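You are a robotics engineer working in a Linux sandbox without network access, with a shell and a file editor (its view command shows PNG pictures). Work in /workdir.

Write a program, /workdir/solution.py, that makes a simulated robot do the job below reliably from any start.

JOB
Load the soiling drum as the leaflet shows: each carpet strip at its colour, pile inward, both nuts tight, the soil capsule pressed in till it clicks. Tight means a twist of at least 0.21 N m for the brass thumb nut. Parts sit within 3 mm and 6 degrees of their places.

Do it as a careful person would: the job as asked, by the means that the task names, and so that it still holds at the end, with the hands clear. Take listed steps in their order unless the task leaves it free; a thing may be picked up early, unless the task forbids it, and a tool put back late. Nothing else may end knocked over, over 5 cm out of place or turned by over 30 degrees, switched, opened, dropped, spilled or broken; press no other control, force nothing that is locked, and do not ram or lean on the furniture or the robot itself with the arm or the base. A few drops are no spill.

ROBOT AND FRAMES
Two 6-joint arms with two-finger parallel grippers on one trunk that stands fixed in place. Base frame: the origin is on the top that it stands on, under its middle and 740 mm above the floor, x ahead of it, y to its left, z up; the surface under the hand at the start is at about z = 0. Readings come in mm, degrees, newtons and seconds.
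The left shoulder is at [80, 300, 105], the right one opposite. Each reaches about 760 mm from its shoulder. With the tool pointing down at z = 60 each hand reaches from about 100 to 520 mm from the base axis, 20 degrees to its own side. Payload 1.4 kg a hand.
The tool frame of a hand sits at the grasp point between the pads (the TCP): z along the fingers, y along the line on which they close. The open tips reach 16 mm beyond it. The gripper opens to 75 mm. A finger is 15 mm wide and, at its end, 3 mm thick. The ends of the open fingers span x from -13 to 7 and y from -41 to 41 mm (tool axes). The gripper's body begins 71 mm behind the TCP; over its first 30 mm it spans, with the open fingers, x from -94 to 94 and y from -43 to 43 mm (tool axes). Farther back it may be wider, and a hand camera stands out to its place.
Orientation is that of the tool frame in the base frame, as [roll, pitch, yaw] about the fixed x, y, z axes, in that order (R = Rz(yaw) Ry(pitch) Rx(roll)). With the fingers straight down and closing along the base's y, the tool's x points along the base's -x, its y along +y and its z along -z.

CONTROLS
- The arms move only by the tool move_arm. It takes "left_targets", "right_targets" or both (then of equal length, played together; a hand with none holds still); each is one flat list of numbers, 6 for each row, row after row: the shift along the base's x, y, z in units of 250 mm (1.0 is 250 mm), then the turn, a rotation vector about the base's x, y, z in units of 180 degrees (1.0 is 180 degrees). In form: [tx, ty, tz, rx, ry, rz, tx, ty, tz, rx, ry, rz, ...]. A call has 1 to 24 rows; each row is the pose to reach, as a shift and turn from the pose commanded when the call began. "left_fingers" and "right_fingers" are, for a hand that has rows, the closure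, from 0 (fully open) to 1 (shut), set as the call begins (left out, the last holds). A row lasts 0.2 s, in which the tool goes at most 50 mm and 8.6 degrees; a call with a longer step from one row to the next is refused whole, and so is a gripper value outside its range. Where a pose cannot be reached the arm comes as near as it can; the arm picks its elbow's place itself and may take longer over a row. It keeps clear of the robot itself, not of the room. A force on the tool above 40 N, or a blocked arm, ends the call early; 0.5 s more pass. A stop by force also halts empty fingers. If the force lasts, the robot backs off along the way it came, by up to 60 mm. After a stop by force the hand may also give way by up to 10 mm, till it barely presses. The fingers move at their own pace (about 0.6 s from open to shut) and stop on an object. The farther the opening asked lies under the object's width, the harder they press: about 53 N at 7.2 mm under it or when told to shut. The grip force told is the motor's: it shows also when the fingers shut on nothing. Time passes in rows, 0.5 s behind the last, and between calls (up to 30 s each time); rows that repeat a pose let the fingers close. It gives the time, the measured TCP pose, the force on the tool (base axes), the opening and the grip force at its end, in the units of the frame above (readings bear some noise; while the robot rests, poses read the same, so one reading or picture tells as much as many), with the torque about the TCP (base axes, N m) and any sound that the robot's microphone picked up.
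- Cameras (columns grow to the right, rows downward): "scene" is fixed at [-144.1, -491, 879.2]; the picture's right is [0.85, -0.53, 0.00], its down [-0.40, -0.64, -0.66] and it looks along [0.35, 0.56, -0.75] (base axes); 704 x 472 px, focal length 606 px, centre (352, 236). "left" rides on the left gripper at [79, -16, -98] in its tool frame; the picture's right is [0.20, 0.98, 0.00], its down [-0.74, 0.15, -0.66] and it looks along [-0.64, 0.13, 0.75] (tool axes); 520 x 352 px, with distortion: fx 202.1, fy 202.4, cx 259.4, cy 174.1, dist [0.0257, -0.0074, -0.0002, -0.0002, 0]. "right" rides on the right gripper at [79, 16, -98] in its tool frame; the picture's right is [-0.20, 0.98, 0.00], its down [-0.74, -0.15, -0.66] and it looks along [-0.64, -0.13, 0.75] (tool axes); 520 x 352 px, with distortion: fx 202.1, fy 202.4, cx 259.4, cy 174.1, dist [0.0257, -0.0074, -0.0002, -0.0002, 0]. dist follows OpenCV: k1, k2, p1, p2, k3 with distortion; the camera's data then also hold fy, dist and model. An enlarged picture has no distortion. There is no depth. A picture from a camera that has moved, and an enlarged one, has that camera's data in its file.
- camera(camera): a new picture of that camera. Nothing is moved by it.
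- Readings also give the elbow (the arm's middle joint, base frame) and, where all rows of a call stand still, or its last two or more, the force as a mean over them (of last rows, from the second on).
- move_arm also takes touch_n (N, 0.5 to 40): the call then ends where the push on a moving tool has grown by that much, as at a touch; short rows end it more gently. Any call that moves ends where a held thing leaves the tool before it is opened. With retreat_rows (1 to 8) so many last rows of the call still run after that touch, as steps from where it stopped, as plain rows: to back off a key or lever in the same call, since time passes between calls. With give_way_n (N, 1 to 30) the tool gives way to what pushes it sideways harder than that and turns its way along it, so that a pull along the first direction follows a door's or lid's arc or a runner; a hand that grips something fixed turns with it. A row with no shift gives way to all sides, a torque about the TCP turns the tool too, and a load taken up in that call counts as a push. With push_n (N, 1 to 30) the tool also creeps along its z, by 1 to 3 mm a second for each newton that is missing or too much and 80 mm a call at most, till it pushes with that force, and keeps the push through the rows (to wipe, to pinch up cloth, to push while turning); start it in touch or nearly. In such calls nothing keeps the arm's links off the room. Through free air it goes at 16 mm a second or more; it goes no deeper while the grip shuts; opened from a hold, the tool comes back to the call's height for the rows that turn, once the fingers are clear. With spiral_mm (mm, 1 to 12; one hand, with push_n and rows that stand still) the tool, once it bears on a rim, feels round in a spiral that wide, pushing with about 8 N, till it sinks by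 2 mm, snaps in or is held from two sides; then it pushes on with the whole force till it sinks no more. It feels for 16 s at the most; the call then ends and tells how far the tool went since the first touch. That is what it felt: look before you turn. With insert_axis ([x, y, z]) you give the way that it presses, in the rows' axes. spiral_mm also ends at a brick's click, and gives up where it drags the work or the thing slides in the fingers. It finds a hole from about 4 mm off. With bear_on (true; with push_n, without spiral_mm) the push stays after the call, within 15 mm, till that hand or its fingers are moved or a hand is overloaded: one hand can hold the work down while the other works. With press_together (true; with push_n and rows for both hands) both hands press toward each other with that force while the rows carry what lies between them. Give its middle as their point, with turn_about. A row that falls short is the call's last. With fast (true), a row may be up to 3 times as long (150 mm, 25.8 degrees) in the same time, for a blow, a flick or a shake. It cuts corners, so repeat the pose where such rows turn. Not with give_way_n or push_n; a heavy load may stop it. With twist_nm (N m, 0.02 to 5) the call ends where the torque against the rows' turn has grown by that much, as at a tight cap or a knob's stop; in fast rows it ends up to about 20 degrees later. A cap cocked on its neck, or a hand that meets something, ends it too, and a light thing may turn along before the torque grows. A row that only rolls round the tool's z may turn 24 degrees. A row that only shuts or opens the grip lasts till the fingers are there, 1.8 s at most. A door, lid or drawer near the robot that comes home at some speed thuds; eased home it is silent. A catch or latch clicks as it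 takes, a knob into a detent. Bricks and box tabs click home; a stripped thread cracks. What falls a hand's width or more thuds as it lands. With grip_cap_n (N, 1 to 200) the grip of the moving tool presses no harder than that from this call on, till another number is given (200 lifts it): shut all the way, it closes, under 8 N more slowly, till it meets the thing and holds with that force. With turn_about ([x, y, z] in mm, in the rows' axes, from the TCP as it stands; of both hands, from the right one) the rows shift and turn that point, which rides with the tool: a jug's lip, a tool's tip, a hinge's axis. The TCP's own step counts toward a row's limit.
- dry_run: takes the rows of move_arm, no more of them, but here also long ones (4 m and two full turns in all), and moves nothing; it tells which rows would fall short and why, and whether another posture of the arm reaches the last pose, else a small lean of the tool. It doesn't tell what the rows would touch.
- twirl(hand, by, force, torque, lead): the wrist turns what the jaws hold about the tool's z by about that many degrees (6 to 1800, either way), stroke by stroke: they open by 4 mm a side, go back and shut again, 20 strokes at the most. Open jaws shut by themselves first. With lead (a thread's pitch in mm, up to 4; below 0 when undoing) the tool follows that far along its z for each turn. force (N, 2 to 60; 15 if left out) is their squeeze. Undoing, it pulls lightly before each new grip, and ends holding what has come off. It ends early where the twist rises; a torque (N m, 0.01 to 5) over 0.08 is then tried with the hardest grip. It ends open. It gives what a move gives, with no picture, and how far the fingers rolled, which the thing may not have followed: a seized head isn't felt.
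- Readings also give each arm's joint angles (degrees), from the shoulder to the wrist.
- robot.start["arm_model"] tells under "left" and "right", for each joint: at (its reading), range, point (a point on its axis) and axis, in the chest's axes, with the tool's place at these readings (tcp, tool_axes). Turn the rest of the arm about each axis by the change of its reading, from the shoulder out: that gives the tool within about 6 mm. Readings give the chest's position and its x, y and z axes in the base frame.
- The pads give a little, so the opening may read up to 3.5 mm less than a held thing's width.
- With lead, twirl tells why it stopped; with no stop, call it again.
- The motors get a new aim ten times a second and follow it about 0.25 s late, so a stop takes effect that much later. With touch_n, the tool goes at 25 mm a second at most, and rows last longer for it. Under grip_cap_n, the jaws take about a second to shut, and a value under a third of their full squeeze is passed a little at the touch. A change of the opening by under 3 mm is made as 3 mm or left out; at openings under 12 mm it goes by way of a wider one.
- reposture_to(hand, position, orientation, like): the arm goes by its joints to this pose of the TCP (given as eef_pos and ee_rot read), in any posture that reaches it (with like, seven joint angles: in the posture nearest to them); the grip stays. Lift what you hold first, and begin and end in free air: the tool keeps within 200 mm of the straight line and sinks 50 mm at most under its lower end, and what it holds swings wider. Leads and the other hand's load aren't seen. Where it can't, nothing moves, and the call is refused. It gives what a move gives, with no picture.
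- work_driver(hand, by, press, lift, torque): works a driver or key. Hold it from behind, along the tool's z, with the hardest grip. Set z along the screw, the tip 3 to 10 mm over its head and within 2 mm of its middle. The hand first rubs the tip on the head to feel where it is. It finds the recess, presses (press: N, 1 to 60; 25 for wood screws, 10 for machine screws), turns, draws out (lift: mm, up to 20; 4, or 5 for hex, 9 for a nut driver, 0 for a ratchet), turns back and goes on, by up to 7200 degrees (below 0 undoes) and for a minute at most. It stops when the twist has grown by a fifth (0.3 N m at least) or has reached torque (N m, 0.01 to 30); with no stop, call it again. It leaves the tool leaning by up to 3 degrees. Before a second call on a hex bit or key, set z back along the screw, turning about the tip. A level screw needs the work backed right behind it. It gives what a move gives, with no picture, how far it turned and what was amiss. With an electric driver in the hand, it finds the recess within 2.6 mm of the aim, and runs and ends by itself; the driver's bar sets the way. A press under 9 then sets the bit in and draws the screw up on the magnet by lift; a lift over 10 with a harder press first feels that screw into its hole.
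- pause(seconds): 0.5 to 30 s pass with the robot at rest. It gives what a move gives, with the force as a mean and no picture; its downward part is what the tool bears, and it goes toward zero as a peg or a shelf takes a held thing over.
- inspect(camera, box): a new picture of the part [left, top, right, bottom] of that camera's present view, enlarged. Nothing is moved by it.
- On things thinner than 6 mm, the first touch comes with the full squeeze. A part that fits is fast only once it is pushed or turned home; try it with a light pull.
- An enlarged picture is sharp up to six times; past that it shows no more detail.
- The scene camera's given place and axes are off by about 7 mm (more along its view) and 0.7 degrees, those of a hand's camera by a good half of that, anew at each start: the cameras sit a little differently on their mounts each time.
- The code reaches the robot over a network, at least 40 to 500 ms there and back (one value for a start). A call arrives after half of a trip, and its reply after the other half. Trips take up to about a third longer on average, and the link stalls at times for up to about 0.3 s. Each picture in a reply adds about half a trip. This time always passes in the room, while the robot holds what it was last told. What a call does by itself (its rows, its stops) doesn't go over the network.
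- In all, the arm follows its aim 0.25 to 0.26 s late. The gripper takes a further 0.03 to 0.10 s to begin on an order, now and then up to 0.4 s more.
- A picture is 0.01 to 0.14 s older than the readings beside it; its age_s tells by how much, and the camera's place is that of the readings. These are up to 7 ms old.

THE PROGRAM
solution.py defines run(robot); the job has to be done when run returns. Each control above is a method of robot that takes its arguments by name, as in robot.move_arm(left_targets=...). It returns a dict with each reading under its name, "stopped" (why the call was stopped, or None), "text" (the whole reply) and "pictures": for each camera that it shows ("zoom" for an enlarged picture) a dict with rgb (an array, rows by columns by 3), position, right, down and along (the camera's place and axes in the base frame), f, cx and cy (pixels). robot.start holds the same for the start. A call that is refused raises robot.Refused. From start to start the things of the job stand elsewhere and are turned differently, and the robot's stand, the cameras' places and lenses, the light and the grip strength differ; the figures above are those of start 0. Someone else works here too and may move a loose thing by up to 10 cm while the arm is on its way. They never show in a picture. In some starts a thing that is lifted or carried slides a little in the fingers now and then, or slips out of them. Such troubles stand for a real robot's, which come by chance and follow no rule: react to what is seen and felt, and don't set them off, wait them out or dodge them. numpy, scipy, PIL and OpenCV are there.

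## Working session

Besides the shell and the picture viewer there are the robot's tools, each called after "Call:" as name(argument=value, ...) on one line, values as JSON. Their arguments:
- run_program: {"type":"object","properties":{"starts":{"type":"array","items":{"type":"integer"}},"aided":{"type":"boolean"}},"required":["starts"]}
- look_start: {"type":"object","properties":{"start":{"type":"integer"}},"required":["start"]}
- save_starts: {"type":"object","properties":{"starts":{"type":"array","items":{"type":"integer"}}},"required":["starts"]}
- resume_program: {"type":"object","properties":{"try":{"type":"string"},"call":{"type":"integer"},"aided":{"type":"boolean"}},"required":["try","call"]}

Start 0 reads:
t: 0.0
left_eef_pos: [396.5, 297.0, 104.5]
left_ee_rot: [-179.8, -1.4, 180.0]
left_wrist_force: [-0.7, 0.6, 1.2]
left_torque: [0.03, -0.01, -0.01]
left_width: 75.0
left_gripper_force: 0.1
left_joint angles: [0.4, 25.6, 0.0, 78.0, 77.7, 89.8, 0.4]
left_elbow: [193.9, 298.9, 343.0]
right_eef_pos: [398.0, -297.0, 121.0]
right_ee_rot: [179.8, -1.3, 180.0]
right_wrist_force: [1.1, 0.8, -0.1]
right_torque: [0.0, 0.02, -0.01]
right_width: 75.0
right_gripper_force: 0.1
right_joint angles: [0.4, 26.0, 0.0, 73.7, 81.6, 89.8, 0.4]
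right_elbow: [195.9, -299.0, 341.9]
chest position: [0.0, 0.0, 104.9]
chest axes: [[1.0, 0.0, 0.0], [0.0, 1.0, 0.0], [0.0, 0.0, 1.0]]
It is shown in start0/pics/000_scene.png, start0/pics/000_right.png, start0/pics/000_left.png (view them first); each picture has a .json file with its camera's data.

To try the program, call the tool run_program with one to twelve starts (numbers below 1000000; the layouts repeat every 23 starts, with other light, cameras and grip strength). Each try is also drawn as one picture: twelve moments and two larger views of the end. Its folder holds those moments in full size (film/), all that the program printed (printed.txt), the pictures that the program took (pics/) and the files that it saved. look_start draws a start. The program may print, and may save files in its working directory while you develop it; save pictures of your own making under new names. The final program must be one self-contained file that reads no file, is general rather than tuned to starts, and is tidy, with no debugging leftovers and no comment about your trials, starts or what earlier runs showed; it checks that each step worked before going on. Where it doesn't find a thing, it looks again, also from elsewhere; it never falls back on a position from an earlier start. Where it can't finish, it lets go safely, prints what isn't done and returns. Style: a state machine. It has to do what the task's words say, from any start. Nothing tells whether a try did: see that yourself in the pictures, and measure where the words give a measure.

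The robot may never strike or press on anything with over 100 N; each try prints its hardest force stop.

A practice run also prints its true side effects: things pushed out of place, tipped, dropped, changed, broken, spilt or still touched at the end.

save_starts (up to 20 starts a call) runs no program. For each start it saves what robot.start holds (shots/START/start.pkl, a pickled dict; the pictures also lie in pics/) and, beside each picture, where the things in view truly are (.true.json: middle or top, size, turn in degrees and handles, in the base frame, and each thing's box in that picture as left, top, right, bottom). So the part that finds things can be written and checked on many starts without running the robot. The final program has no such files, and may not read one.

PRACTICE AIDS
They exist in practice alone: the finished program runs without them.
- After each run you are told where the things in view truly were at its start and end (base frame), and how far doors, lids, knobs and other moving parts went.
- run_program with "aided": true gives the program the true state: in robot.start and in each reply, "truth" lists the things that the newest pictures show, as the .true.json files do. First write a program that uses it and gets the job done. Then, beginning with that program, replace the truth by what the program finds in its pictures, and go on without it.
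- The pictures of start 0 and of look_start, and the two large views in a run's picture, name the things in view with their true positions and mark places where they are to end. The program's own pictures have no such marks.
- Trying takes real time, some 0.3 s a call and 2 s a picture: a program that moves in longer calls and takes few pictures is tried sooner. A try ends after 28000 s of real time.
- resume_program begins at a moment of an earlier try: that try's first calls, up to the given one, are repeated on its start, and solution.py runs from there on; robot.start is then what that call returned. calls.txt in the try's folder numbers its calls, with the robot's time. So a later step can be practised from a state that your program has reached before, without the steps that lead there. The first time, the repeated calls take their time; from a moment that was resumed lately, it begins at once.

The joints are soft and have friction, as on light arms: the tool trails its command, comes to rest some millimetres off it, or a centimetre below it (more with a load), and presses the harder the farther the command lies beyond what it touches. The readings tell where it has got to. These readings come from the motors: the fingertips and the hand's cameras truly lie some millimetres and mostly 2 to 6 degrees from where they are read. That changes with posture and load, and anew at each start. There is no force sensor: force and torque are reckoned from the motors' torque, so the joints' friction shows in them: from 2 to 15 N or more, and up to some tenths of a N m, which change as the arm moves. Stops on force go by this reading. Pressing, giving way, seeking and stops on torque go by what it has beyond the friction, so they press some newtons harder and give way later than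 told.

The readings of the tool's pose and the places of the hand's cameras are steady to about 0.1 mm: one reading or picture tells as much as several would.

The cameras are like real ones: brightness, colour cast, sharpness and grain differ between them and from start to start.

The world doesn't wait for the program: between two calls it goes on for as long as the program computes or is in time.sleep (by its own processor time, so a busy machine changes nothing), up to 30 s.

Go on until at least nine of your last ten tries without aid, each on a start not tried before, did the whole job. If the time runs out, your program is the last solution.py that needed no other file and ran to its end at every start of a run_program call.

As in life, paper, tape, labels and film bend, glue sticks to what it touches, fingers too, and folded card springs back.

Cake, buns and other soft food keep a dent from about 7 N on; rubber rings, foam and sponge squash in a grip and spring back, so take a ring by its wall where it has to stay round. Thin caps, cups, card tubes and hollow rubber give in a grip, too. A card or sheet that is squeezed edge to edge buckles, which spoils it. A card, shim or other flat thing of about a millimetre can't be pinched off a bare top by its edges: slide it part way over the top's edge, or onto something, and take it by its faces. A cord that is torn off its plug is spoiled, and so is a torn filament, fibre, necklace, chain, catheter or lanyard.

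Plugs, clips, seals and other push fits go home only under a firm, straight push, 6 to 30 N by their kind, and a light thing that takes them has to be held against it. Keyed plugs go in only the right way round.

```bash
cd /workdir; ls -laR . | head -50; cat start0/pics/*.json; nproc; free -g; python3 -c "import cv2, numpy, scipy; print(cv2.__version__, numpy.__version__, scipy.__version__)"
```

```text
.:
total 16
drwxr-xr-x  4 agent agent 4096 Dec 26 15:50 .
drwxr-xr-x 22 root  root  4096 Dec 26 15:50 ..
drwxr-xr-x  2 agent agent 4096 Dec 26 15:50 pics
drwxr-xr-x  3 agent agent 4096 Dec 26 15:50 start0

./pics:
total 8
drwxr-xr-x 2 agent agent 4096 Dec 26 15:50 .
drwxr-xr-x 4 agent agent 4096 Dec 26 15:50 ..

./start0:
total 12
drwxr-xr-x 3 agent agent 4096 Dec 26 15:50 .
drwxr-xr-x 4 agent agent 4096 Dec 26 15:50 ..
drwxr-xr-x 2 agent agent 4096 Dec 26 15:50 pics

./start0/pics:
total 1032
drwxr-xr-x 2 agent agent   4096 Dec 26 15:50 .
drwxr-xr-x 3 agent agent   4096 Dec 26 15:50 ..
-rw-r--r-- 1 agent agent    274 Jan  1  1970 000_left.json
-rw-r--r-- 1 agent agent 272775 Jan  1  1970 000_left.png
-rw-r--r-- 1 agent agent    276 Jan  1  1970 000_right.json
-rw-r--r-- 1 agent agent 237000 Jan  1  1970 000_right.png
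-rw-r--r-- 1 agent agent    197 Jan  1  1970 000_scene.json
-rw-r--r-- 1 agent agent 522112 Jan  1  1970 000_scene.png
{"position": [320.5, 281.4, 204.3], "right": [-0.203, 0.9792, 0.0011], "down": [0.7543, 0.1557, 0.6378], "along": [0.6242, 0.1303, -0.7702], "f": 202.1, "cx": 259.4, "cy": 174.1, "fy": 202.4, "dist": [0.0257, -0.0074, -0.0002, -0.0002, 0], "model": "radial", "age_s": 0.031}{"position": [322.0, -281.3, 220.7], "right": [0.2036, 0.979, -0.0027], "down": [0.7536, -0.1549, 0.6388], "along": [0.625, -0.1321, -0.7693], "f": 202.1, "cx": 259.4, "cy": 174.1, "fy": 202.4, "dist": [0.0257, -0.0074, -0.0002, -0.0002, 0], "model": "radial", "age_s": 0.033}{"position": [-144.1, -491.0, 879.2], "right": [0.8463, -0.5327, 0.0], "down": [-0.4015, -0.6378, -0.6573], "along": [0.3501, 0.5563, -0.7537], "f": 605.9, "cx": 352.0, "cy": 236.0, "age_s": 0.129}2
               total        used        free      shared  buff/cache   available
Mem:               3           0           3           0           0           3
Swap:              0           0           0
4.12.0 2.3.5 1.16.1
```

View /workdir/start0/pics/000_scene.png

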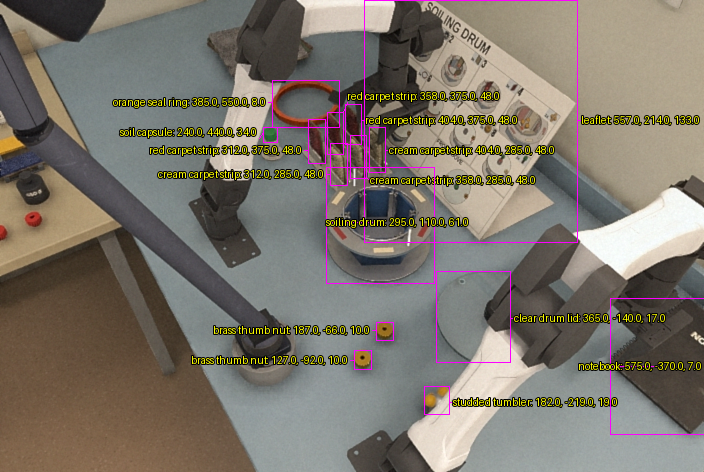

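View /workdir/start0/pics/000_right.png

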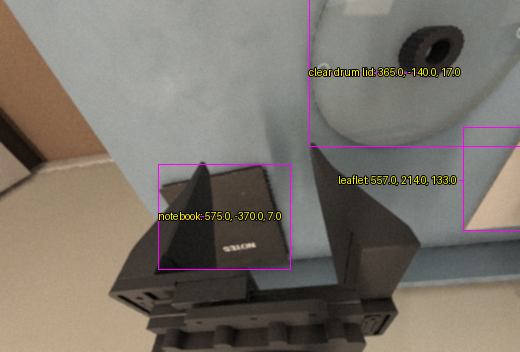

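View /workdir/start0/pics/000_left.png

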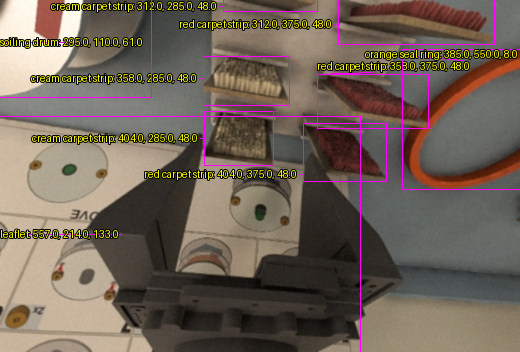

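Call:
save_starts(starts=[0,1,2,3,4,5,6,7,8,9,10,11])

```text
shots/0: start.pkl, pics/000_scene.true.json, pics/000_right.true.json, pics/000_left.true.json
shots/1: start.pkl, pics/000_scene.true.json, pics/000_right.true.json, pics/000_left.true.json
shots/2: start.pkl, pics/000_scene.true.json, pics/000_right.true.json, pics/000_left.true.json
shots/3: start.pkl, pics/000_scene.true.json, pics/000_right.true.json, pics/000_left.true.json
shots/4: start.pkl, pics/000_scene.true.json, pics/000_right.true.json, pics/000_left.true.json
shots/5: start.pkl, pics/000_scene.true.json, pics/000_right.true.json, pics/000_left.true.json
shots/6: start.pkl, pics/000_scene.true.json, pics/000_right.true.json, pics/000_left.true.json
shots/7: start.pkl, pics/000_scene.true.json, pics/000_right.true.json, pics/000_left.true.json
shots/8: start.pkl, pics/000_scene.true.json, pics/000_right.true.json, pics/000_left.true.json
shots/9: start.pkl, pics/000_scene.true.json, pics/000_right.true.json, pics/000_left.true.json
shots/10: start.pkl, pics/000_scene.true.json, pics/000_right.true.json, pics/000_left.true.json
shots/11: start.pkl, pics/000_scene.true.json, pics/000_right.true.json, pics/000_left.true.json
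```

```bash
cd /workdir; ls -R shots/0; cat shots/0/pics/000_scene.true.json; echo; cat shots/0/pics/000_left.true.json; python3 -c "
import pickle
d=pickle.load(open('shots/0/start.pkl','rb'))
for k,v in d.items():
    if k=='pictures':
        for c,p in v.items(): print(c,{a:(b if a!='rgb' else b.shape) for a,b in p.items()})
    else: print(k,v)
"
```

```text
shots/0:
pics
start.pkl

shots/0/pics:
000_left.json
000_left.png
000_left.true.json
000_right.json
000_right.png
000_right.true.json
000_scene.json
000_scene.png
000_scene.true.json
{"time_s": 0.0, "things": [{"name": "cream carpet strip", "centre": [312.0, 285.0, 48.0], "size": [50.0, 11.0, 86.0], "yaw": -90.0, "tilt": 3, "foot_top_z": [5.0, 91.0], "box": [330, 143, 347, 185]}, {"name": "red carpet strip", "centre": [312.0, 375.0, 48.0], "size": [50.0, 11.0, 86.0], "yaw": -90.0, "tilt": 3, "foot_top_z": [5.0, 91.0], "box": [308, 119, 325, 163]}, {"name": "cream carpet strip", "centre": [358.0, 285.0, 48.0], "size": [50.0, 11.0, 86.0], "yaw": -90.0, "tilt": 3, "foot_top_z": [5.0, 91.0], "box": [350, 135, 366, 178]}, {"name": "red carpet strip", "centre": [358.0, 375.0, 48.0], "size": [50.0, 11.0, 86.0], "yaw": -90.0, "tilt": 3, "foot_top_z": [5.0, 91.0], "box": [327, 112, 343, 154]}, {"name": "cream carpet strip", "centre": [404.0, 285.0, 48.0], "size": [50.0, 11.0, 86.0], "yaw": -90.0, "tilt": 3, "foot_top_z": [5.0, 91.0], "box": [369, 127, 385, 172]}, {"name": "red carpet strip", "centre": [404.0, 375.0, 48.0], "size": [50.0, 11.0, 86.0], "yaw": -90.0, "tilt": 3, "foot_top_z": [5.0, 91.0], "box": [345, 104, 361, 144]}, {"name": "studded tumbler", "centre": [182.0, -219.0, 19.0], "size": [57.0, 57.0, 52.0], "yaw": -75.0, "tilt": 0, "foot_top_z": [-7.0, 45.0], "box": [424, 386, 449, 414]}, {"name": "orange seal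 ring", "centre": [385.0, 550.0, 8.0], "size": [158.0, 156.0, 16.0], "yaw": -78.0, "tilt": 0, "foot_top_z": [0.0, 16.0], "box": [272, 80, 339, 127]}, {"name": "clear drum lid", "centre": [365.0, -140.0, 17.0], "size": [195.0, 196.0, 34.0], "yaw": -90.0, "tilt": 0, "foot_top_z": [0.0, 34.0], "box": [436, 271, 510, 362]}, {"name": "brass thumb nut", "centre": [187.0, -66.0, 10.0], "size": [28.0, 28.0, 20.0], "yaw": -84.0, "tilt": 0, "foot_top_z": [0.0, 20.0], "box": [376, 322, 393, 340]}, {"name": "brass thumb nut", "centre": [127.0, -92.0, 10.0], "size": [28.0, 28.0, 20.0], "yaw": -62.0, "tilt": 0, "foot_top_z": [0.0, 20.0], "box": [354, 350, 371, 369]}, {"name": "soil capsule", "centre": [240.0, 440.0, 34.0], "size": [27.0, 27.0, 60.0], "yaw": -90.0, "tilt": 0, "foot_top_z": [4.0, 64.0], "box": [263, 127, 277, 142]}, {"name": "leaflet", "centre": [557.0, 214.0, 133.0], "size": [420.0, 193.0, 265.0], "yaw": -91.0, "tilt": 0, "foot_top_z": [0.0, 265.0], "box": [364, 0, 577, 242]}, {"name": "notebook", "centre": [575.0, -370.0, 7.0], "size": [155.0, 210.0, 13.0], "yaw": -86.0, "tilt": 0, "foot_top_z": [0.0, 13.0], "box": [610, 298, 704, 434]}, {"name": "soiling drum", "centre": [295.0, 110.0, 61.0], "size": [196.0, 196.0, 122.0], "yaw": -90.0, "tilt": 0, "foot_top_z": [0.0, 122.0], "box": [326, 167, 434, 283]}]}
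{"time_s": 0.0, "things": [{"name": "cream carpet strip", "centre": [312.0, 285.0, 48.0], "size": [50.0, 11.0, 86.0], "yaw": -90.0, "tilt": 3, "foot_top_z": [5.0, 91.0], "box": [223, -6, 317, 11]}, {"name": "red carpet strip", "centre": [312.0, 375.0, 48.0], "size": [50.0, 11.0, 86.0], "yaw": -90.0, "tilt": 3, "foot_top_z": [5.0, 91.0], "box": [338, -1, 494, 44]}, {"name": "cream carpet strip", "centre": [358.0, 285.0, 48.0], "size": [50.0, 11.0, 86.0], "yaw": -90.0, "tilt": 3, "foot_top_z": [5.0, 91.0], "box": [203, 56, 289, 105]}, {"name": "red carpet strip", "centre": [358.0, 375.0, 48.0], "size": [50.0, 11.0, 86.0], "yaw": -90.0, "tilt": 3, "foot_top_z": [5.0, 91.0], "box": [317, 74, 428, 128]}, {"name": "cream carpet strip", "centre": [404.0, 285.0, 48.0], "size": [50.0, 11.0, 86.0], "yaw": -90.0, "tilt": 3, "foot_top_z": [5.0, 91.0], "box": [204, 111, 273, 165]}, {"name": "red carpet strip", "centre": [404.0, 375.0, 48.0], "size": [50.0, 11.0, 86.0], "yaw": -90.0, "tilt": 3, "foot_top_z": [5.0, 91.0], "box": [303, 123, 386, 181]}, {"name": "studded tumbler", "centre": [182.0, -219.0, 19.0], "size": [57.0, 57.0, 52.0], "yaw": -75.0, "tilt": 0, "foot_top_z": [-7.0, 45.0]}, {"name": "orange seal ring", "centre": [385.0, 550.0, 8.0], "size": [158.0, 156.0, 16.0], "yaw": -78.0, "tilt": 0, "foot_top_z": [0.0, 16.0], "box": [402, 49, 525, 189]}, {"name": "clear drum lid", "centre": [365.0, -140.0, 17.0], "size": [195.0, 196.0, 34.0], "yaw": -90.0, "tilt": 0, "foot_top_z": [0.0, 34.0]}, {"name": "brass thumb nut", "centre": [187.0, -66.0, 10.0], "size": [28.0, 28.0, 20.0], "yaw": -84.0, "tilt": 0, "foot_top_z": [0.0, 20.0]}, {"name": "brass thumb nut", "centre": [127.0, -92.0, 10.0], "size": [28.0, 28.0, 20.0], "yaw": -62.0, "tilt": 0, "foot_top_z": [0.0, 20.0]}, {"name":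 "soil capsule", "centre": [240.0, 440.0, 34.0], "size": [27.0, 27.0, 60.0], "yaw": -90.0, "tilt": 0, "foot_top_z": [4.0, 64.0]}, {"name": "leaflet", "centre": [557.0, 214.0, 133.0], "size": [420.0, 193.0, 265.0], "yaw": -91.0, "tilt": 0, "foot_top_z": [0.0, 265.0], "box": [-7, 116, 360, 354]}, {"name": "notebook", "centre": [575.0, -370.0, 7.0], "size": [155.0, 210.0, 13.0], "yaw": -86.0, "tilt": 0, "foot_top_z": [0.0, 13.0]}, {"name": "soiling drum", "centre": [295.0, 110.0, 61.0], "size": [196.0, 196.0, 122.0], "yaw": -90.0, "tilt": 0, "foot_top_z": [0.0, 122.0], "box": [-7, -7, 151, 97]}]}stopped None
text t: 0.0
left_eef_pos: [396.5, 297.0, 104.5]
left_ee_rot: [-179.8, -1.4, 180.0]
left_wrist_force: [-0.7, 0.6, 1.2]
left_torque: [0.03, -0.01, -0.01]
left_width: 75.0
left_gripper_force: 0.1
left_joint angles: [0.4, 25.6, 0.0, 78.0, 77.7, 89.8, 0.4]
left_elbow: [193.9, 298.9, 343.0]
right_eef_pos: [398.0, -297.0, 121.0]
right_ee_rot: [179.8, -1.3, 180.0]
right_wrist_force: [1.1, 0.8, -0.1]
right_torque: [0.0, 0.02, -0.01]
right_width: 75.0
right_gripper_force: 0.1
right_joint angles: [0.4, 26.0, 0.0, 73.7, 81.6, 89.8, 0.4]
right_elbow: [195.9, -299.0, 341.9]
chest position: [0.0, 0.0, 104.9]
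chest axes: [[1.0, 0.0, 0.0], [0.0, 1.0, 0.0], [0.0, 0.0, 1.0]]
t 0.0
left_eef_pos [396.5, 297.0, 104.5]
left_ee_rot [-179.8, -1.4, 180.0]
left_wrist_force [-0.7, 0.6, 1.2]
left_torque [0.03, -0.01, -0.01]
left_width 75.0
left_gripper_force 0.1
left_joint angles [0.4, 25.6, 0.0, 78.0, 77.7, 89.8, 0.4]
left_elbow [193.9, 298.9, 343.0]
right_eef_pos [398.0, -297.0, 121.0]
right_ee_rot [179.8, -1.3, 180.0]
right_wrist_force [1.1, 0.8, -0.1]
right_torque [0.0, 0.02, -0.01]
right_width 75.0
right_gripper_force 0.1
right_joint angles [0.4, 26.0, 0.0, 73.7, 81.6, 89.8, 0.4]
right_elbow [195.9, -299.0, 341.9]
chest position [0.0, 0.0, 104.9]
chest axes [[1.0, 0.0, 0.0], [0.0, 1.0, 0.0], [0.0, 0.0, 1.0]]
scene {'position': array([-144.1, -491. ,  879.2]), 'right': array([ 0.8463, -0.5327,  0.    ]), 'down': array([-0.4015, -0.6378, -0.6573]), 'along': array([ 0.3501,  0.5563, -0.7537]), 'f': 605.9, 'cx': 352.0, 'cy': 236.0, 'age_s': 0.129, 'rgb': (472, 704, 3)}
right {'position': array([ 322. , -281.3,  220.7]), 'right': array([ 0.2036,  0.979 , -0.0027]), 'down': array([ 0.7536, -0.1549,  0.6388]), 'along': array([ 0.625 , -0.1321, -0.7693]), 'f': 202.1, 'cx': 259.4, 'cy': 174.1, 'fy': 202.4, 'dist': array([ 0.0257, -0.0074, -0.0002, -0.0002,  0.    ]), 'model': 'radial', 'age_s': 0.033, 'rgb': (352, 520, 3)}
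left {'position': array([320.5, 281.4, 204.3]), 'right': array([-0.203 ,  0.9792,  0.0011]), 'down': array([0.7543, 0.1557, 0.6378]), 'along': array([ 0.6242,  0.1303, -0.7702]), 'f': 202.1, 'cx': 259.4, 'cy': 174.1, 'fy': 202.4, 'dist': array([ 0.0257, -0.0074, -0.0002, -0.0002,  0.    ]), 'model': 'radial', 'age_s': 0.031, 'rgb': (352, 520, 3)}
arm_model {'left': {'at': [0.36, 25.6, 0.0, 78.02, 77.74, 89.78, 0.37], 'range': [[-148.0, 173.0], [-88.0, 118.0], [0.0, 0.0], [2.0, 175.0], [-88.0, 88.0], [2.0, 178.0], [-118.0, 118.0]], 'point': [[60.0, 300.0, -40.9], [80.0, 299.8, 0.0], [80.0, 299.8, 0.0], [194.1, 299.1, 238.1], [446.3, 297.5, 238.7], [484.0, 297.3, 163.8], [443.7, 297.5, 129.5]], 'axis': [[0.0, 0.0, -1.0], [0.0063, 1.0, 0.0], [0.0, 0.0, 0.0], [0.0063, 1.0, 0.0], [0.0063, 1.0, 0.0], [0.9997, -0.0063, -0.0238], [0.0239, 0.0036, 0.9997]], 'slides': [False, False, False, False, False, False, False], 'tcp': [396.6, 297.0, -0.5], 'tool_axes': [[-0.9997, -0.0002, 0.0239], [-0.0003, 1.0, -0.0036], [-0.0239, -0.0036, -0.9997]]}, 'right': {'at': [0.36, 26.02, 0.0, 73.71, 81.58, 89.82, 0.4], 'range': [[-148.0, 173.0], [-88.0, 118.0], [0.0, 0.0], [2.0, 175.0], [-88.0, 88.0], [2.0, 178.0], [-118.0, 118.0]], 'point': [[60.0, -300.0, -40.9], [80.0, -299.9, 0.0], [80.0, -299.9, 0.0], [195.8, -299.1, 237.3], [447.4, -297.6, 255.0], [485.2, -297.4, 180.1], [444.9, -297.5, 145.7]], 'axis': [[0.0, 0.0, 1.0], [-0.0062, 1.0, 0.0], [0.0, 0.0, 0.0], [-0.0062, 1.0, 0.0], [-0.0062, 1.0, 0.0], [-0.9997, -0.0062, 0.0229], [-0.0229, 0.0031, -0.9997]], 'slides': [False, False, False, False, False, False, False], 'tcp': [397.9, -297.1, 15.8], 'tool_axes': [[-0.9997, 0.0008, 0.0229], [0.0009, 1.0, 0.0031], [-0.0229, 0.0031, -0.9997]]}}
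```

Call:
save_starts(starts=[12,13,14,15,16,17,18,19,20,21,22])

```text
shots/12: start.pkl, pics/000_scene.true.json, pics/000_right.true.json, pics/000_left.true.json
shots/13: start.pkl, pics/000_scene.true.json, pics/000_right.true.json, pics/000_left.true.json
shots/14: start.pkl, pics/000_scene.true.json, pics/000_right.true.json, pics/000_left.true.json
shots/15: start.pkl, pics/000_scene.true.json, pics/000_right.true.json, pics/000_left.true.json
shots/16: start.pkl, pics/000_scene.true.json, pics/000_right.true.json, pics/000_left.true.json
shots/17: start.pkl, pics/000_scene.true.json, pics/000_right.true.json, pics/000_left.true.json
shots/18: start.pkl, pics/000_scene.true.json, pics/000_right.true.json, pics/000_left.true.json
shots/19: start.pkl, pics/000_scene.true.json, pics/000_right.true.json, pics/000_left.true.json
shots/20: start.pkl, pics/000_scene.true.json, pics/000_right.true.json, pics/000_left.true.json
shots/21: start.pkl, pics/000_scene.true.json, pics/000_right.true.json, pics/000_left.true.json
shots/22: start.pkl, pics/000_scene.true.json, pics/000_right.true.json, pics/000_left.true.json
```

```bash
cd /workdir; mkdir -p v; cat > tools_montage.py <<'E'
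import sys, cv2, numpy as np
def montage(ims, cols, scale=1.0):
    h=max(i.shape[0] for i in ims); w=max(i.shape[1] for i in ims)
    rows=(len(ims)+cols-1)//cols
    M=np.zeros((rows*h,cols*w,3),np.uint8)
    for k,i in enumerate(ims):
        r,c=divmod(k,cols); M[r*h:r*h+i.shape[0],c*w:c*w+i.shape[1]]=i
    if scale!=1: M=cv2.resize(M,None,fx=scale,fy=scale,interpolation=cv2.INTER_AREA if scale<1 else cv2.INTER_CUBIC)
    return M
if __name__=='__main__':
    out=sys.argv[1]; cols=int(sys.argv[2]); sc=float(sys.argv[3])
    ims=[]
    for f in sys.argv[4:]:
        i=cv2.imread(f); cv2.putText(i,f[-28:],(3,14),0,0.5,(0,255,255),1); ims.append(i)
    cv2.imwrite(out,montage(ims,cols,sc))
E
python3 tools_montage.py v/a.png 3 0.9 shots/{0,1,2,3,4,5}/pics/000_scene.png
python3 - <<'E'
import json
for s in range(23):
    t=json.load(open(f'/workdir/shots/{s}/pics/000_scene.true.json'))['things']
    c=json.load(open(f'/workdir/shots/{s}/pics/000_scene.json'))
    print(s,c['position'],c['f'])
    st=[x for x in t if 'strip' in x['name']]
    print('   ',' '.join(f"{x['name'][:3]}({x['centre'][0]:.0f},{x['centre'][1]:.0f};{x['yaw']:.0f})" for x in st), st[0]['size'] if st else '')
    print('   ',' '.join(f"{x['name'].split()[-1]}({x['centre'][0]:.0f},{x['centre'][1]:.0f};{x['yaw']:.0f})" for x in t if 'strip' not in x['name']))
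E
```

```text
0 [-144.1, -491.0, 879.2] 605.9
    cre(312,285;-90) red(312,375;-90) cre(358,285;-90) red(358,375;-90) cre(404,285;-90) red(404,375;-90) [50.0, 11.0, 86.0]
    tumbler(182,-219;-75) ring(385,550;-78) lid(365,-140;-90) nut(187,-66;-84) nut(127,-92;-62) capsule(240,440;-90) leaflet(557,214;-91) notebook(575,-370;-86) drum(295,110;-90)
1 [-184.8, -491.6, 873.0] 648.4
    cre(312,285;-90) red(312,375;-90) cre(358,285;-90) red(358,375;-90) cre(404,285;-90) red(404,375;-90) [50.0, 11.0, 86.0]
    tumbler(125,-109;-118) ring(383,538;-92) lid(374,-139;-91) nut(138,39;-102) nut(239,-129;-107) capsule(240,440;-90) notebook(575,-370;-86) drum(295,110;-90) leaflet(588,110;-90)
2 [-11.1, -386.3, 976.6] 599.2
    cre(312,285;-90) red(312,375;-90) cre(358,285;-90) red(358,375;-90) cre(404,285;-90) red(404,375;-90) [50.0, 11.0, 86.0]
    tumbler(121,-130;-123) ring(265,565;-104) lid(367,-151;-89) nut(157,48;-60) nut(207,-136;-109) capsule(240,440;-90) notebook(575,-370;-86) drum(295,110;-90) leaflet(585,111;-90)
3 [-86.0, 17.5, 627.0] 329.9
    cre(312,285;-90) red(312,375;-90) cre(358,285;-90) red(358,375;-90) cre(404,285;-90) red(404,375;-90) [50.0, 11.0, 86.0]
    tumbler(190,-215;-87) ring(408,562;-112) lid(369,-165;-92) nut(117,-29;-75) nut(168,-89;-63) leaflet(558,179;-83) notebook(575,-370;-86) drum(295,110;-90)
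4 [-238.3, -814.9, 1053.4] 648.4
    cre(312,285;-90) red(312,375;-90) cre(358,285;-90) red(358,375;-90) cre(404,285;-90) red(404,375;-90) [50.0, 11.0, 86.0]
    tumbler(141,-91;-87) ring(399,551;-97) lid(369,-157;-88) nut(209,-22;-74) nut(204,-114;-95) capsule(240,440;-90) notebook(575,-370;-86) drum(295,110;-90) leaflet(588,110;-90)
5 [-229.8, -491.7, 823.4] 625.2
    cre(312,285;-90) red(312,375;-90) cre(358,285;-90) red(358,375;-90) cre(404,285;-90) red(404,375;-90) [50.0, 11.0, 86.0]
    tumbler(167,-215;-61) ring(316,555;-93) lid(365,-140;-90) nut(94,19;-66) nut(234,-78;-106) capsule(240,440;-90) notebook(575,-370;-86) drum(295,110;-90) leaflet(586,57;-90)
6 [-7.5, -691.5, 776.0] 648.4
    cre(312,285;-90) red(312,375;-90) cre(358,285;-90) red(358,375;-90) cre(404,285;-90) red(404,375;-90) [50.0, 11.0, 86.0]
    tumbler(136,-100;-82) ring(489,519;-70) lid(375,-132;-88) nut(104,48;-102) nut(230,-39;-104) capsule(240,440;-90) notebook(575,-370;-86) drum(295,110;-90) leaflet(588,110;-90)
7 [-90.1, 16.6, 622.5] 310.9
    cre(312,285;-90) red(312,375;-90) cre(358,285;-90) red(358,375;-90) cre(404,285;-90) red(404,375;-90) [50.0, 11.0, 86.0]
    tumbler(208,-232;-100) ring(371,531;-96) lid(366,-153;-89) nut(156,-22;-83) nut(114,-83;-89) leaflet(554,201;-83) notebook(575,-370;-86) drum(295,110;-90)
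8 [-109.1, -529.0, 804.8] 584.2
    cre(312,285;-90) red(312,375;-90) cre(358,285;-90) red(358,375;-90) cre(404,285;-90) red(404,375;-90) [50.0, 11.0, 86.0]
    tumbler(129,-173;-121) ring(281,562;-90) lid(371,-161;-93) nut(203,-82;-66) nut(114,-51;-65) capsule(240,440;-90) notebook(575,-370;-86) drum(295,110;-90) leaflet(588,110;-90)
9 [-261.9, -759.9, 1117.2] 648.4
    cre(312,285;-90) red(312,375;-90) cre(358,285;-90) red(358,375;-90) cre(404,285;-90) red(404,375;-90) [50.0, 11.0, 86.0]
    tumbler(84,-112;-71) ring(386,530;-91) lid(369,-138;-93) nut(140,25;-106) nut(121,-41;-110) capsule(240,440;-90) notebook(575,-370;-86) drum(295,110;-90) leaflet(588,110;-90)
10 [27.3, -430.6, 996.9] 648.4
    cre(312,285;-90) red(312,375;-90) cre(358,285;-90) red(358,375;-90) cre(404,285;-90) red(404,375;-90) [50.0, 11.0, 86.0]
    tumbler(115,-108;-79) ring(376,513;-94) lid(365,-140;-90) nut(192,-60;-55) nut(206,-115;-90) capsule(240,440;-90) notebook(575,-370;-86) drum(295,110;-90) leaflet(585,107;-89)
11 [-224.5, 929.1, 1243.9] 648.4
    cre(312,285;-90) red(312,375;-90) cre(358,285;-90) red(358,375;-90) cre(404,285;-90) red(404,375;-90) [50.0, 11.0, 86.0]
    tumbler(213,-250;-82) ring(301,572;-69) lid(365,-140;-90) nut(168,-65;-77) nut(109,-127;-85) capsule(240,440;-90) leaflet(566,196;-89) notebook(575,-370;-86) drum(295,110;-90)
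12 [-332.1, -1084.3, 1319.3] 648.4
    cre(312,285;-90) red(312,375;-90) cre(358,285;-90) red(358,375;-90) cre(404,285;-90) red(404,375;-90) [50.0, 11.0, 86.0]
    tumbler(185,-249;-61) ring(420,546;-67) lid(371,-156;-89) nut(179,-65;-74) nut(87,-115;-57) capsule(240,440;-90) notebook(575,-370;-86) drum(295,110;-90) leaflet(588,110;-90)
13 [-136.1, 810.2, 875.8] 594.5
    cre(312,285;-90) red(312,375;-90) cre(358,285;-90) red(358,375;-90) cre(404,285;-90) red(404,375;-90) [50.0, 11.0, 86.0]
    tumbler(128,-149;-94) ring(293,562;-88) lid(365,-140;-90) nut(146,29;-86) nut(208,-58;-92) capsule(240,440;-90) leaflet(552,200;-83) notebook(575,-370;-86) drum(295,110;-90)
14 [-295.7, -473.0, 826.1] 640.9
    cre(312,285;-90) red(312,375;-90) cre(358,285;-90) red(358,375;-90) cre(404,285;-90) red(404,375;-90) [50.0, 11.0, 86.0]
    tumbler(163,-220;-116) ring(362,510;-94) lid(376,-156;-90) nut(89,2;-67) nut(228,-72;-125) capsule(240,440;-90) leaflet(592,180;-90) notebook(575,-370;-86) drum(295,110;-90)
15 [-100.6, -541.4, 873.4] 606.3
    cre(312,285;-90) red(312,375;-90) cre(358,285;-90) red(358,375;-90) cre(404,285;-90) red(404,375;-90) [50.0, 11.0, 86.0]
    tumbler(138,-210;-88) ring(393,552;-96) lid(375,-149;-92) nut(129,-18;-54) nut(232,-174;-112) capsule(240,440;-90) notebook(575,-370;-86) drum(295,110;-90) leaflet(591,135;-90)
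16 [-167.8, -434.2, 963.4] 648.4
    cre(312,285;-90) red(312,375;-90) cre(358,285;-90) red(358,375;-90) cre(404,285;-90) red(404,375;-90) [50.0, 11.0, 86.0]
    tumbler(126,-91;-128) ring(484,533;-109) lid(371,-138;-88) nut(213,-24;-116) nut(224,-130;-95) capsule(240,440;-90) notebook(575,-370;-86) drum(295,110;-90) leaflet(588,117;-89)
17 [-321.5, -521.3, 707.0] 648.4
    cre(312,285;-90) red(312,375;-90) cre(358,285;-90) red(358,375;-90) cre(404,285;-90) red(404,375;-90) [50.0, 11.0, 86.0]
    tumbler(186,-214;-90) ring(473,529;-73) lid(365,-140;-90) nut(185,-68;-109) nut(87,-45;-72) capsule(240,440;-90) notebook(575,-370;-86) drum(295,110;-90) leaflet(582,146;-90)
18 [-7.0, -616.9, 829.7] 632.7
    cre(312,285;-90) red(312,375;-90) cre(358,285;-90) red(358,375;-90) cre(404,285;-90) red(404,375;-90) [50.0, 11.0, 86.0]
    tumbler(112,-163;-83) ring(380,523;-96) lid(374,-133;-89) nut(93,34;-75) nut(203,-28;-123) capsule(240,440;-90) notebook(575,-370;-86) drum(295,110;-90) leaflet(588,110;-90)
19 [-437.3, -1126.0, 1233.9] 648.4
    cre(312,285;-90) red(312,375;-90) cre(358,285;-90) red(358,375;-90) cre(404,285;-90) red(404,375;-90) [50.0, 11.0, 86.0]
    tumbler(149,-141;-74) ring(470,517;-85) lid(370,-158;-93) nut(226,-93;-76) nut(183,-34;-110) capsule(240,440;-90) notebook(575,-370;-86) drum(295,110;-90) leaflet(588,83;-90)
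20 [-557.0, -842.2, 1414.1] 648.4
    cre(312,285;-90) red(312,375;-90) cre(358,285;-90) red(358,375;-90) cre(404,285;-90) red(404,375;-90) [50.0, 11.0, 86.0]
    tumbler(125,-185;-99) ring(315,567;-92) lid(365,-140;-90) nut(200,-58;-106) nut(147,-90;-51) leaflet(563,201;-90) notebook(575,-370;-86) drum(295,110;-90)
21 [-93.7, -478.3, 928.4] 545.0
    cre(312,285;-90) red(312,375;-90) cre(358,285;-90) red(358,375;-90) cre(404,285;-90) red(404,375;-90) [50.0, 11.0, 86.0]
    tumbler(137,-224;-91) ring(389,564;-94) lid(365,-140;-90) nut(156,-25;-57) nut(108,-109;-98) capsule(240,440;-90) notebook(575,-370;-86) drum(295,110;-90) leaflet(584,117;-88)
22 [-626.8, -1571.6, 1427.8] 648.4
    cre(312,285;-90) red(312,375;-90) cre(358,285;-90) red(358,375;-90) cre(404,285;-90) red(404,375;-90) [50.0, 11.0, 86.0]
    tumbler(208,-227;-63) ring(440,520;-81) lid(365,-140;-90) nut(126,26;-94) nut(139,-116;-106) capsule(240,440;-90) notebook(575,-370;-86) drum(295,110;-90) leaflet(579,113;-90)
```

View /workdir/v/a.png

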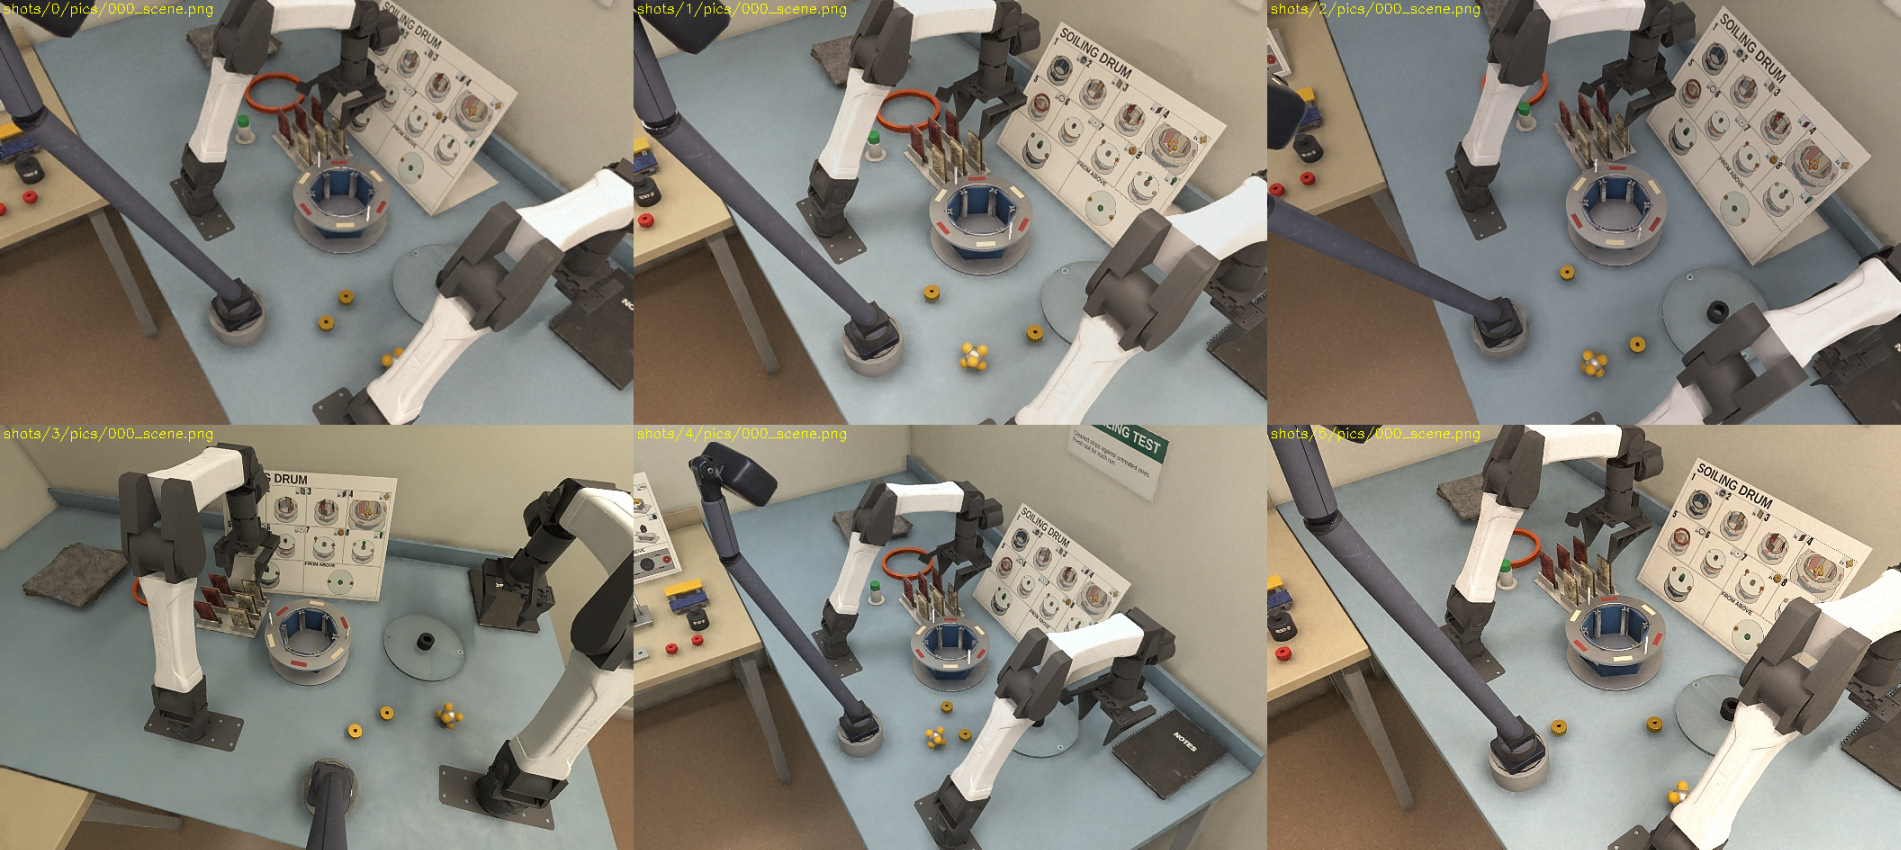

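```bash
cd /workdir; cat > solution.py <<'E'
import numpy as np, cv2, json
def run(robot):
    t=robot.start.get('truth')
    print(type(t)); print(t)
    def z(cam,box):
        r=robot.inspect(camera=cam,box=box)
        p=r['pictures']['zoom']
        print({k:(v if k!='rgb' else v.shape) for k,v in p.items()})
        print(r['text'])
    z('scene',[400,10,670,290])
    z('scene',[420,20,540,110])
    z('scene',[500,70,620,160])
    z('scene',[540,110,660,200])
    z('scene',[400,90,520,180])
    z('scene',[460,130,580,220])
    z('scene',[510,170,630,260])
    z('scene',[440,190,560,280])
    z('scene',[320,180,460,310])
    z('scene',[290,100,410,210])
    z('scene',[240,90,350,190])
    z('scene',[310,300,470,420])
E
```

```text
(no output)
```

Call:
run_program(starts=[1], aided=true)

```text
start 1: the program ran to its end; ended at 2 s after 12 calls; force stops 0; side effects: none; picture: runs/003_start1/film.png
truly, at the start (base frame, mm): cream carpet strip middle [312.0, 285.0, 48.0], turned -90.0 degrees; red carpet strip middle [312.0, 375.0, 48.0], turned -90.0 degrees; cream carpet strip middle [358.0, 285.0, 48.0], turned -90.0 degrees; red carpet strip middle [358.0, 375.0, 48.0], turned -90.0 degrees; cream carpet strip middle [404.0, 285.0, 48.0], turned -90.0 degrees; red carpet strip middle [404.0, 375.0, 48.0], turned -90.0 degrees; studded tumbler middle [125.0, -109.0, 19.0], turned -118.0 degrees; orange seal ring middle [383.0, 538.0, 8.0], turned -92.0 degrees; clear drum lid middle [374.0, -139.0, 17.0], turned -91.0 degrees; brass thumb nut middle [138.0, 39.0, 10.0], turned -102.0 degrees; brass thumb nut middle [239.0, -129.0, 10.0], turned -107.0 degrees; soil capsule middle [240.0, 440.0, 34.0], turned -90.0 degrees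; notebook middle [575.0, -370.0, 7.0], turned -86.0 degrees; soiling drum middle [295.0, 110.0, 61.0], turned -90.0 degrees; leaflet middle [588.0, 110.0, 133.0], turned -90.0 degrees
truly, at the end (base frame, mm): cream carpet strip middle [312.0, 285.0, 48.0], turned -90.0 degrees; red carpet strip middle [312.0, 375.0, 48.0], turned -90.0 degrees; cream carpet strip middle [358.0, 285.0, 48.0], turned -90.0 degrees; red carpet strip middle [358.0, 375.0, 48.0], turned -90.0 degrees; cream carpet strip middle [404.0, 285.0, 48.0], turned -90.0 degrees; red carpet strip middle [404.0, 375.0, 48.0], turned -90.0 degrees; studded tumbler middle [125.0, -109.0, 19.0], turned -118.0 degrees; orange seal ring middle [383.0, 538.0, 8.0], turned -92.0 degrees; clear drum lid middle [374.0, -139.0, 17.0], turned -91.0 degrees; brass thumb nut middle [138.0, 39.0, 10.0], turned -102.0 degrees; brass thumb nut middle [239.0, -129.0, 10.0], turned -107.0 degrees; soil capsule middle [240.0, 440.0, 34.0], turned -90.0 degrees; notebook middle [575.0, -370.0, 7.0], turned -86.0 degrees; soiling drum middle [295.0, 110.0, 61.0], turned -90.0 degrees; leaflet middle [588.0, 110.0, 133.0], turned -90.0 degrees
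094, 'rgb': (472, 704, 3)}
5.24 times; it has an f, cx and cy of its own
{'position': array([-184.8, -491.6,  873. ]), 'right': array([ 0.8285, -0.56  ,  0.    ]), 'down': array([-0.4053, -0.5997, -0.69  ]), 'along': array([ 0.3864,  0.5716, -0.7238]), 'f': 3400.5, 'cx': -214.4, 'cy': 765.7, 'age_s': 0.122, 'rgb': (472, 704, 3)}
5.24 times; it has an f, cx and cy of its own
{'position': array([-184.8, -491.6,  873. ]), 'right': array([ 0.8285, -0.56  ,  0.    ]), 'down': array([-0.4053, -0.5997, -0.69  ]), 'along': array([ 0.3864,  0.5716, -0.7238]), 'f': 3400.5, 'cx': -529.1, 'cy': 555.9, 'age_s': 0.082, 'rgb': (472, 704, 3)}
5.24 times; it has an f, cx and cy of its own
{'position': array([-184.8, -491.6,  873. ]), 'right': array([ 0.8285, -0.56  ,  0.    ]), 'down': array([-0.4053, -0.5997, -0.69  ]), 'along': array([ 0.3864,  0.5716, -0.7238]), 'f': 3400.5, 'cx': -791.3, 'cy': 346.1, 'age_s': 0.103, 'rgb': (472, 704, 3)}
5.24 times; it has an f, cx and cy of its own
{'position': array([-184.8, -491.6,  873. ]), 'right': array([ 0.8285, -0.56  ,  0.    ]), 'down': array([-0.4053, -0.5997, -0.69  ]), 'along': array([ 0.3864,  0.5716, -0.7238]), 'f': 3400.5, 'cx': -424.2, 'cy': 241.2, 'age_s': 0.12, 'rgb': (472, 704, 3)}
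5.24 times; it has an f, cx and cy of its own
{'position': array([-184.8, -491.6,  873. ]), 'right': array([ 0.8285, -0.56  ,  0.    ]), 'down': array([-0.4053, -0.5997, -0.69  ]), 'along': array([ 0.3864,  0.5716, -0.7238]), 'f': 2354.2, 'cx': 214.0, 'cy': 203.3, 'age_s': 0.081, 'rgb': (472, 704, 3)}
3.63 times; it has an f, cx and cy of its own
{'position': array([-184.8, -491.6,  873. ]), 'right': array([ 0.8285, -0.56  ,  0.    ]), 'down': array([-0.4053, -0.5997, -0.69  ]), 'along': array([ 0.3864,  0.5716, -0.7238]), 'f': 2782.2, 'cx': 360.6, 'cy': 583.6, 'age_s': 0.062, 'rgb': (472, 704, 3)}
4.29 times; it has an f, cx and cy of its own
{'position': array([-184.8, -491.6,  873. ]), 'right': array([ 0.8285, -0.56  ,  0.    ]), 'down': array([-0.4053, -0.5997, -0.69  ]), 'along': array([ 0.3864,  0.5716, -0.7238]), 'f': 3060.5, 'cx': 621.0, 'cy': 689.1, 'age_s': 0.099, 'rgb': (472, 704, 3)}
4.72 times; it has an f, cx and cy of its own
{'position': array([-184.8, -491.6,  873. ]), 'right': array([ 0.8285, -0.56  ,  0.    ]), 'down': array([-0.4053, -0.5997, -0.69  ]), 'along': array([ 0.3864,  0.5716, -0.7238]), 'f': 2550.4, 'cx': 202.5, 'cy': -251.7, 'age_s': 0.07, 'rgb': (472, 704, 3)}
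3.93 times; it has an f, cx and cy of its own
```

```bash
cd /workdir; ls runs/003_start1 runs/003_start1/pics; head -c 3000 runs/003_start1/printed.txt; cat runs/003_start1/calls.txt | head; python3 tools_montage.py v/a.png 2 1 runs/003_start1/pics/00{1,2,3,4}_zoom.png;  python3 tools_montage.py v/b.png 2 1 runs/003_start1/pics/00{5,6,7,8}_zoom.png; python3 tools_montage.py v/c.png 2 1 runs/003_start1/pics/0{09,10,11,12}_zoom.png
```

```text
runs/003_start1:
calls.txt
film
film.png
pics
printed.txt
solution.py

runs/003_start1/pics:
000_left.json
000_left.png
000_right.json
000_right.png
000_scene.json
000_scene.png
001_zoom.json
001_zoom.png
002_zoom.json
002_zoom.png
003_zoom.json
003_zoom.png
004_zoom.json
004_zoom.png
005_zoom.json
005_zoom.png
006_zoom.json
006_zoom.png
007_zoom.json
007_zoom.png
008_zoom.json
008_zoom.png
009_zoom.json
009_zoom.png
010_zoom.json
010_zoom.png
011_zoom.json
011_zoom.png
012_zoom.json
012_zoom.png
<class 'list'>
[{'name': 'cream carpet strip', 'centre': [312.0, 285.0, 48.0], 'size': [50.0, 11.0, 86.0], 'yaw': -90.0, 'tilt': 3, 'foot_top_z': [5.0, 91.0]}, {'name': 'red carpet strip', 'centre': [312.0, 375.0, 48.0], 'size': [50.0, 11.0, 86.0], 'yaw': -90.0, 'tilt': 3, 'foot_top_z': [5.0, 91.0]}, {'name': 'cream carpet strip', 'centre': [358.0, 285.0, 48.0], 'size': [50.0, 11.0, 86.0], 'yaw': -90.0, 'tilt': 3, 'foot_top_z': [5.0, 91.0]}, {'name': 'red carpet strip', 'centre': [358.0, 375.0, 48.0], 'size': [50.0, 11.0, 86.0], 'yaw': -90.0, 'tilt': 3, 'foot_top_z': [5.0, 91.0]}, {'name': 'cream carpet strip', 'centre': [404.0, 285.0, 48.0], 'size': [50.0, 11.0, 86.0], 'yaw': -90.0, 'tilt': 3, 'foot_top_z': [5.0, 91.0]}, {'name': 'red carpet strip', 'centre': [404.0, 375.0, 48.0], 'size': [50.0, 11.0, 86.0], 'yaw': -90.0, 'tilt': 3, 'foot_top_z':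 [5.0, 91.0]}, {'name': 'studded tumbler', 'centre': [125.0, -109.0, 19.0], 'size': [57.0, 57.0, 52.0], 'yaw': -118.0, 'tilt': 0, 'foot_top_z': [-7.0, 45.0]}, {'name': 'orange seal ring', 'centre': [383.0, 538.0, 8.0], 'size': [158.0, 156.0, 16.0], 'yaw': -92.0, 'tilt': 0, 'foot_top_z': [0.0, 16.0]}, {'name': 'clear drum lid', 'centre': [374.0, -139.0, 17.0], 'size': [195.0, 196.0, 34.0], 'yaw': -91.0, 'tilt': 0, 'foot_top_z': [0.0, 34.0]}, {'name': 'brass thumb nut', 'centre': [138.0, 39.0, 10.0], 'size': [28.0, 28.0, 20.0], 'yaw': -102.0, 'tilt': 0, 'foot_top_z': [0.0, 20.0]}, {'name': 'brass thumb nut', 'centre': [239.0, -129.0, 10.0], 'size': [28.0, 28.0, 20.0], 'yaw': -107.0, 'tilt': 0, 'foot_top_z': [0.0, 20.0]}, {'name': 'soil capsule', 'centre': [240.0, 440.0, 34.0], 'size': [27.0, 27.0, 60.0], 'yaw': -90.0, 'tilt': 0, 'foot_top_z': [4.0, 64.0]}, {'name': 'notebook', 'centre': [575.0, -370.0, 7.0], 'size': [155.0, 210.0, 13.0], 'yaw': -86.0, 'tilt': 0, 'foot_top_z': [0.0, 13.0]}, {'name': 'soiling drum', 'centre': [295.0, 110.0, 61.0], 'size': [196.0, 196.0, 122.0], 'yaw': -90.0, 'tilt': 0, 'foot_top_z': [0.0, 122.0]}, {'name': 'leaflet', 'centre': [588.0, 110.0, 133.0], 'size': [420.0, 193.0, 265.0], 'yaw': -90.0, 'tilt': 0, 'foot_top_z': [0.0, 265.0]}]
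{'position': array([-184.8, -491.6,  873. ]), 'right': array([ 0.8285, -0.56  ,  0.    ]), 'down': array([-0.4053, -0.5997, -0.69  ]), 'along': array([ 0.3864,  0.5716, -0.7238]), 'f': 1093.0, 'cx': 110.6, 'cy': 381.0, 'age_s': 0.096, 'rgb': (472, 704, 3)}
1.69 times; it has an f, cx and cy of its own
{'position': array([-184.8, -491.6,  873. ]), 'right': array([ 0.8285, -0.56  ,  0.    ]), 'down': array([-0.4053, -0.5997, -0.69  ]), 'along': array([ 0.3864,  0.5716, -0.7238]), 'f': 3400.5, 'cx': -319.3, 'cy': 1132.8, 'age_s': 0.066, 'rgb': (472, 704, 3)}
5.24 times; it has an f, cx and cy of its own
{'position': array([-184.8, -491.6,  873. ]), 'right': array([ 0.8285, -0.56  ,  0.    ]), 'down': array([-0.4053, -0.5997, -0.69  ]), 'along': array([ 0.3864,  0.5716, -0.7238]), 'f': 3400.5, 'cx': -738.8, 'cy': 870.6, 'age_s': 0.104, 'rgb': (472, 71 0.1 s inspect
2 0.3 s inspect
3 0.4 s inspect
4 0.6 s inspect
5 0.8 s inspect
6 0.9 s inspect
7 1.2 s inspect
8 1.3 s inspect
9 1.5 s inspect
10 1.6 s inspect
```

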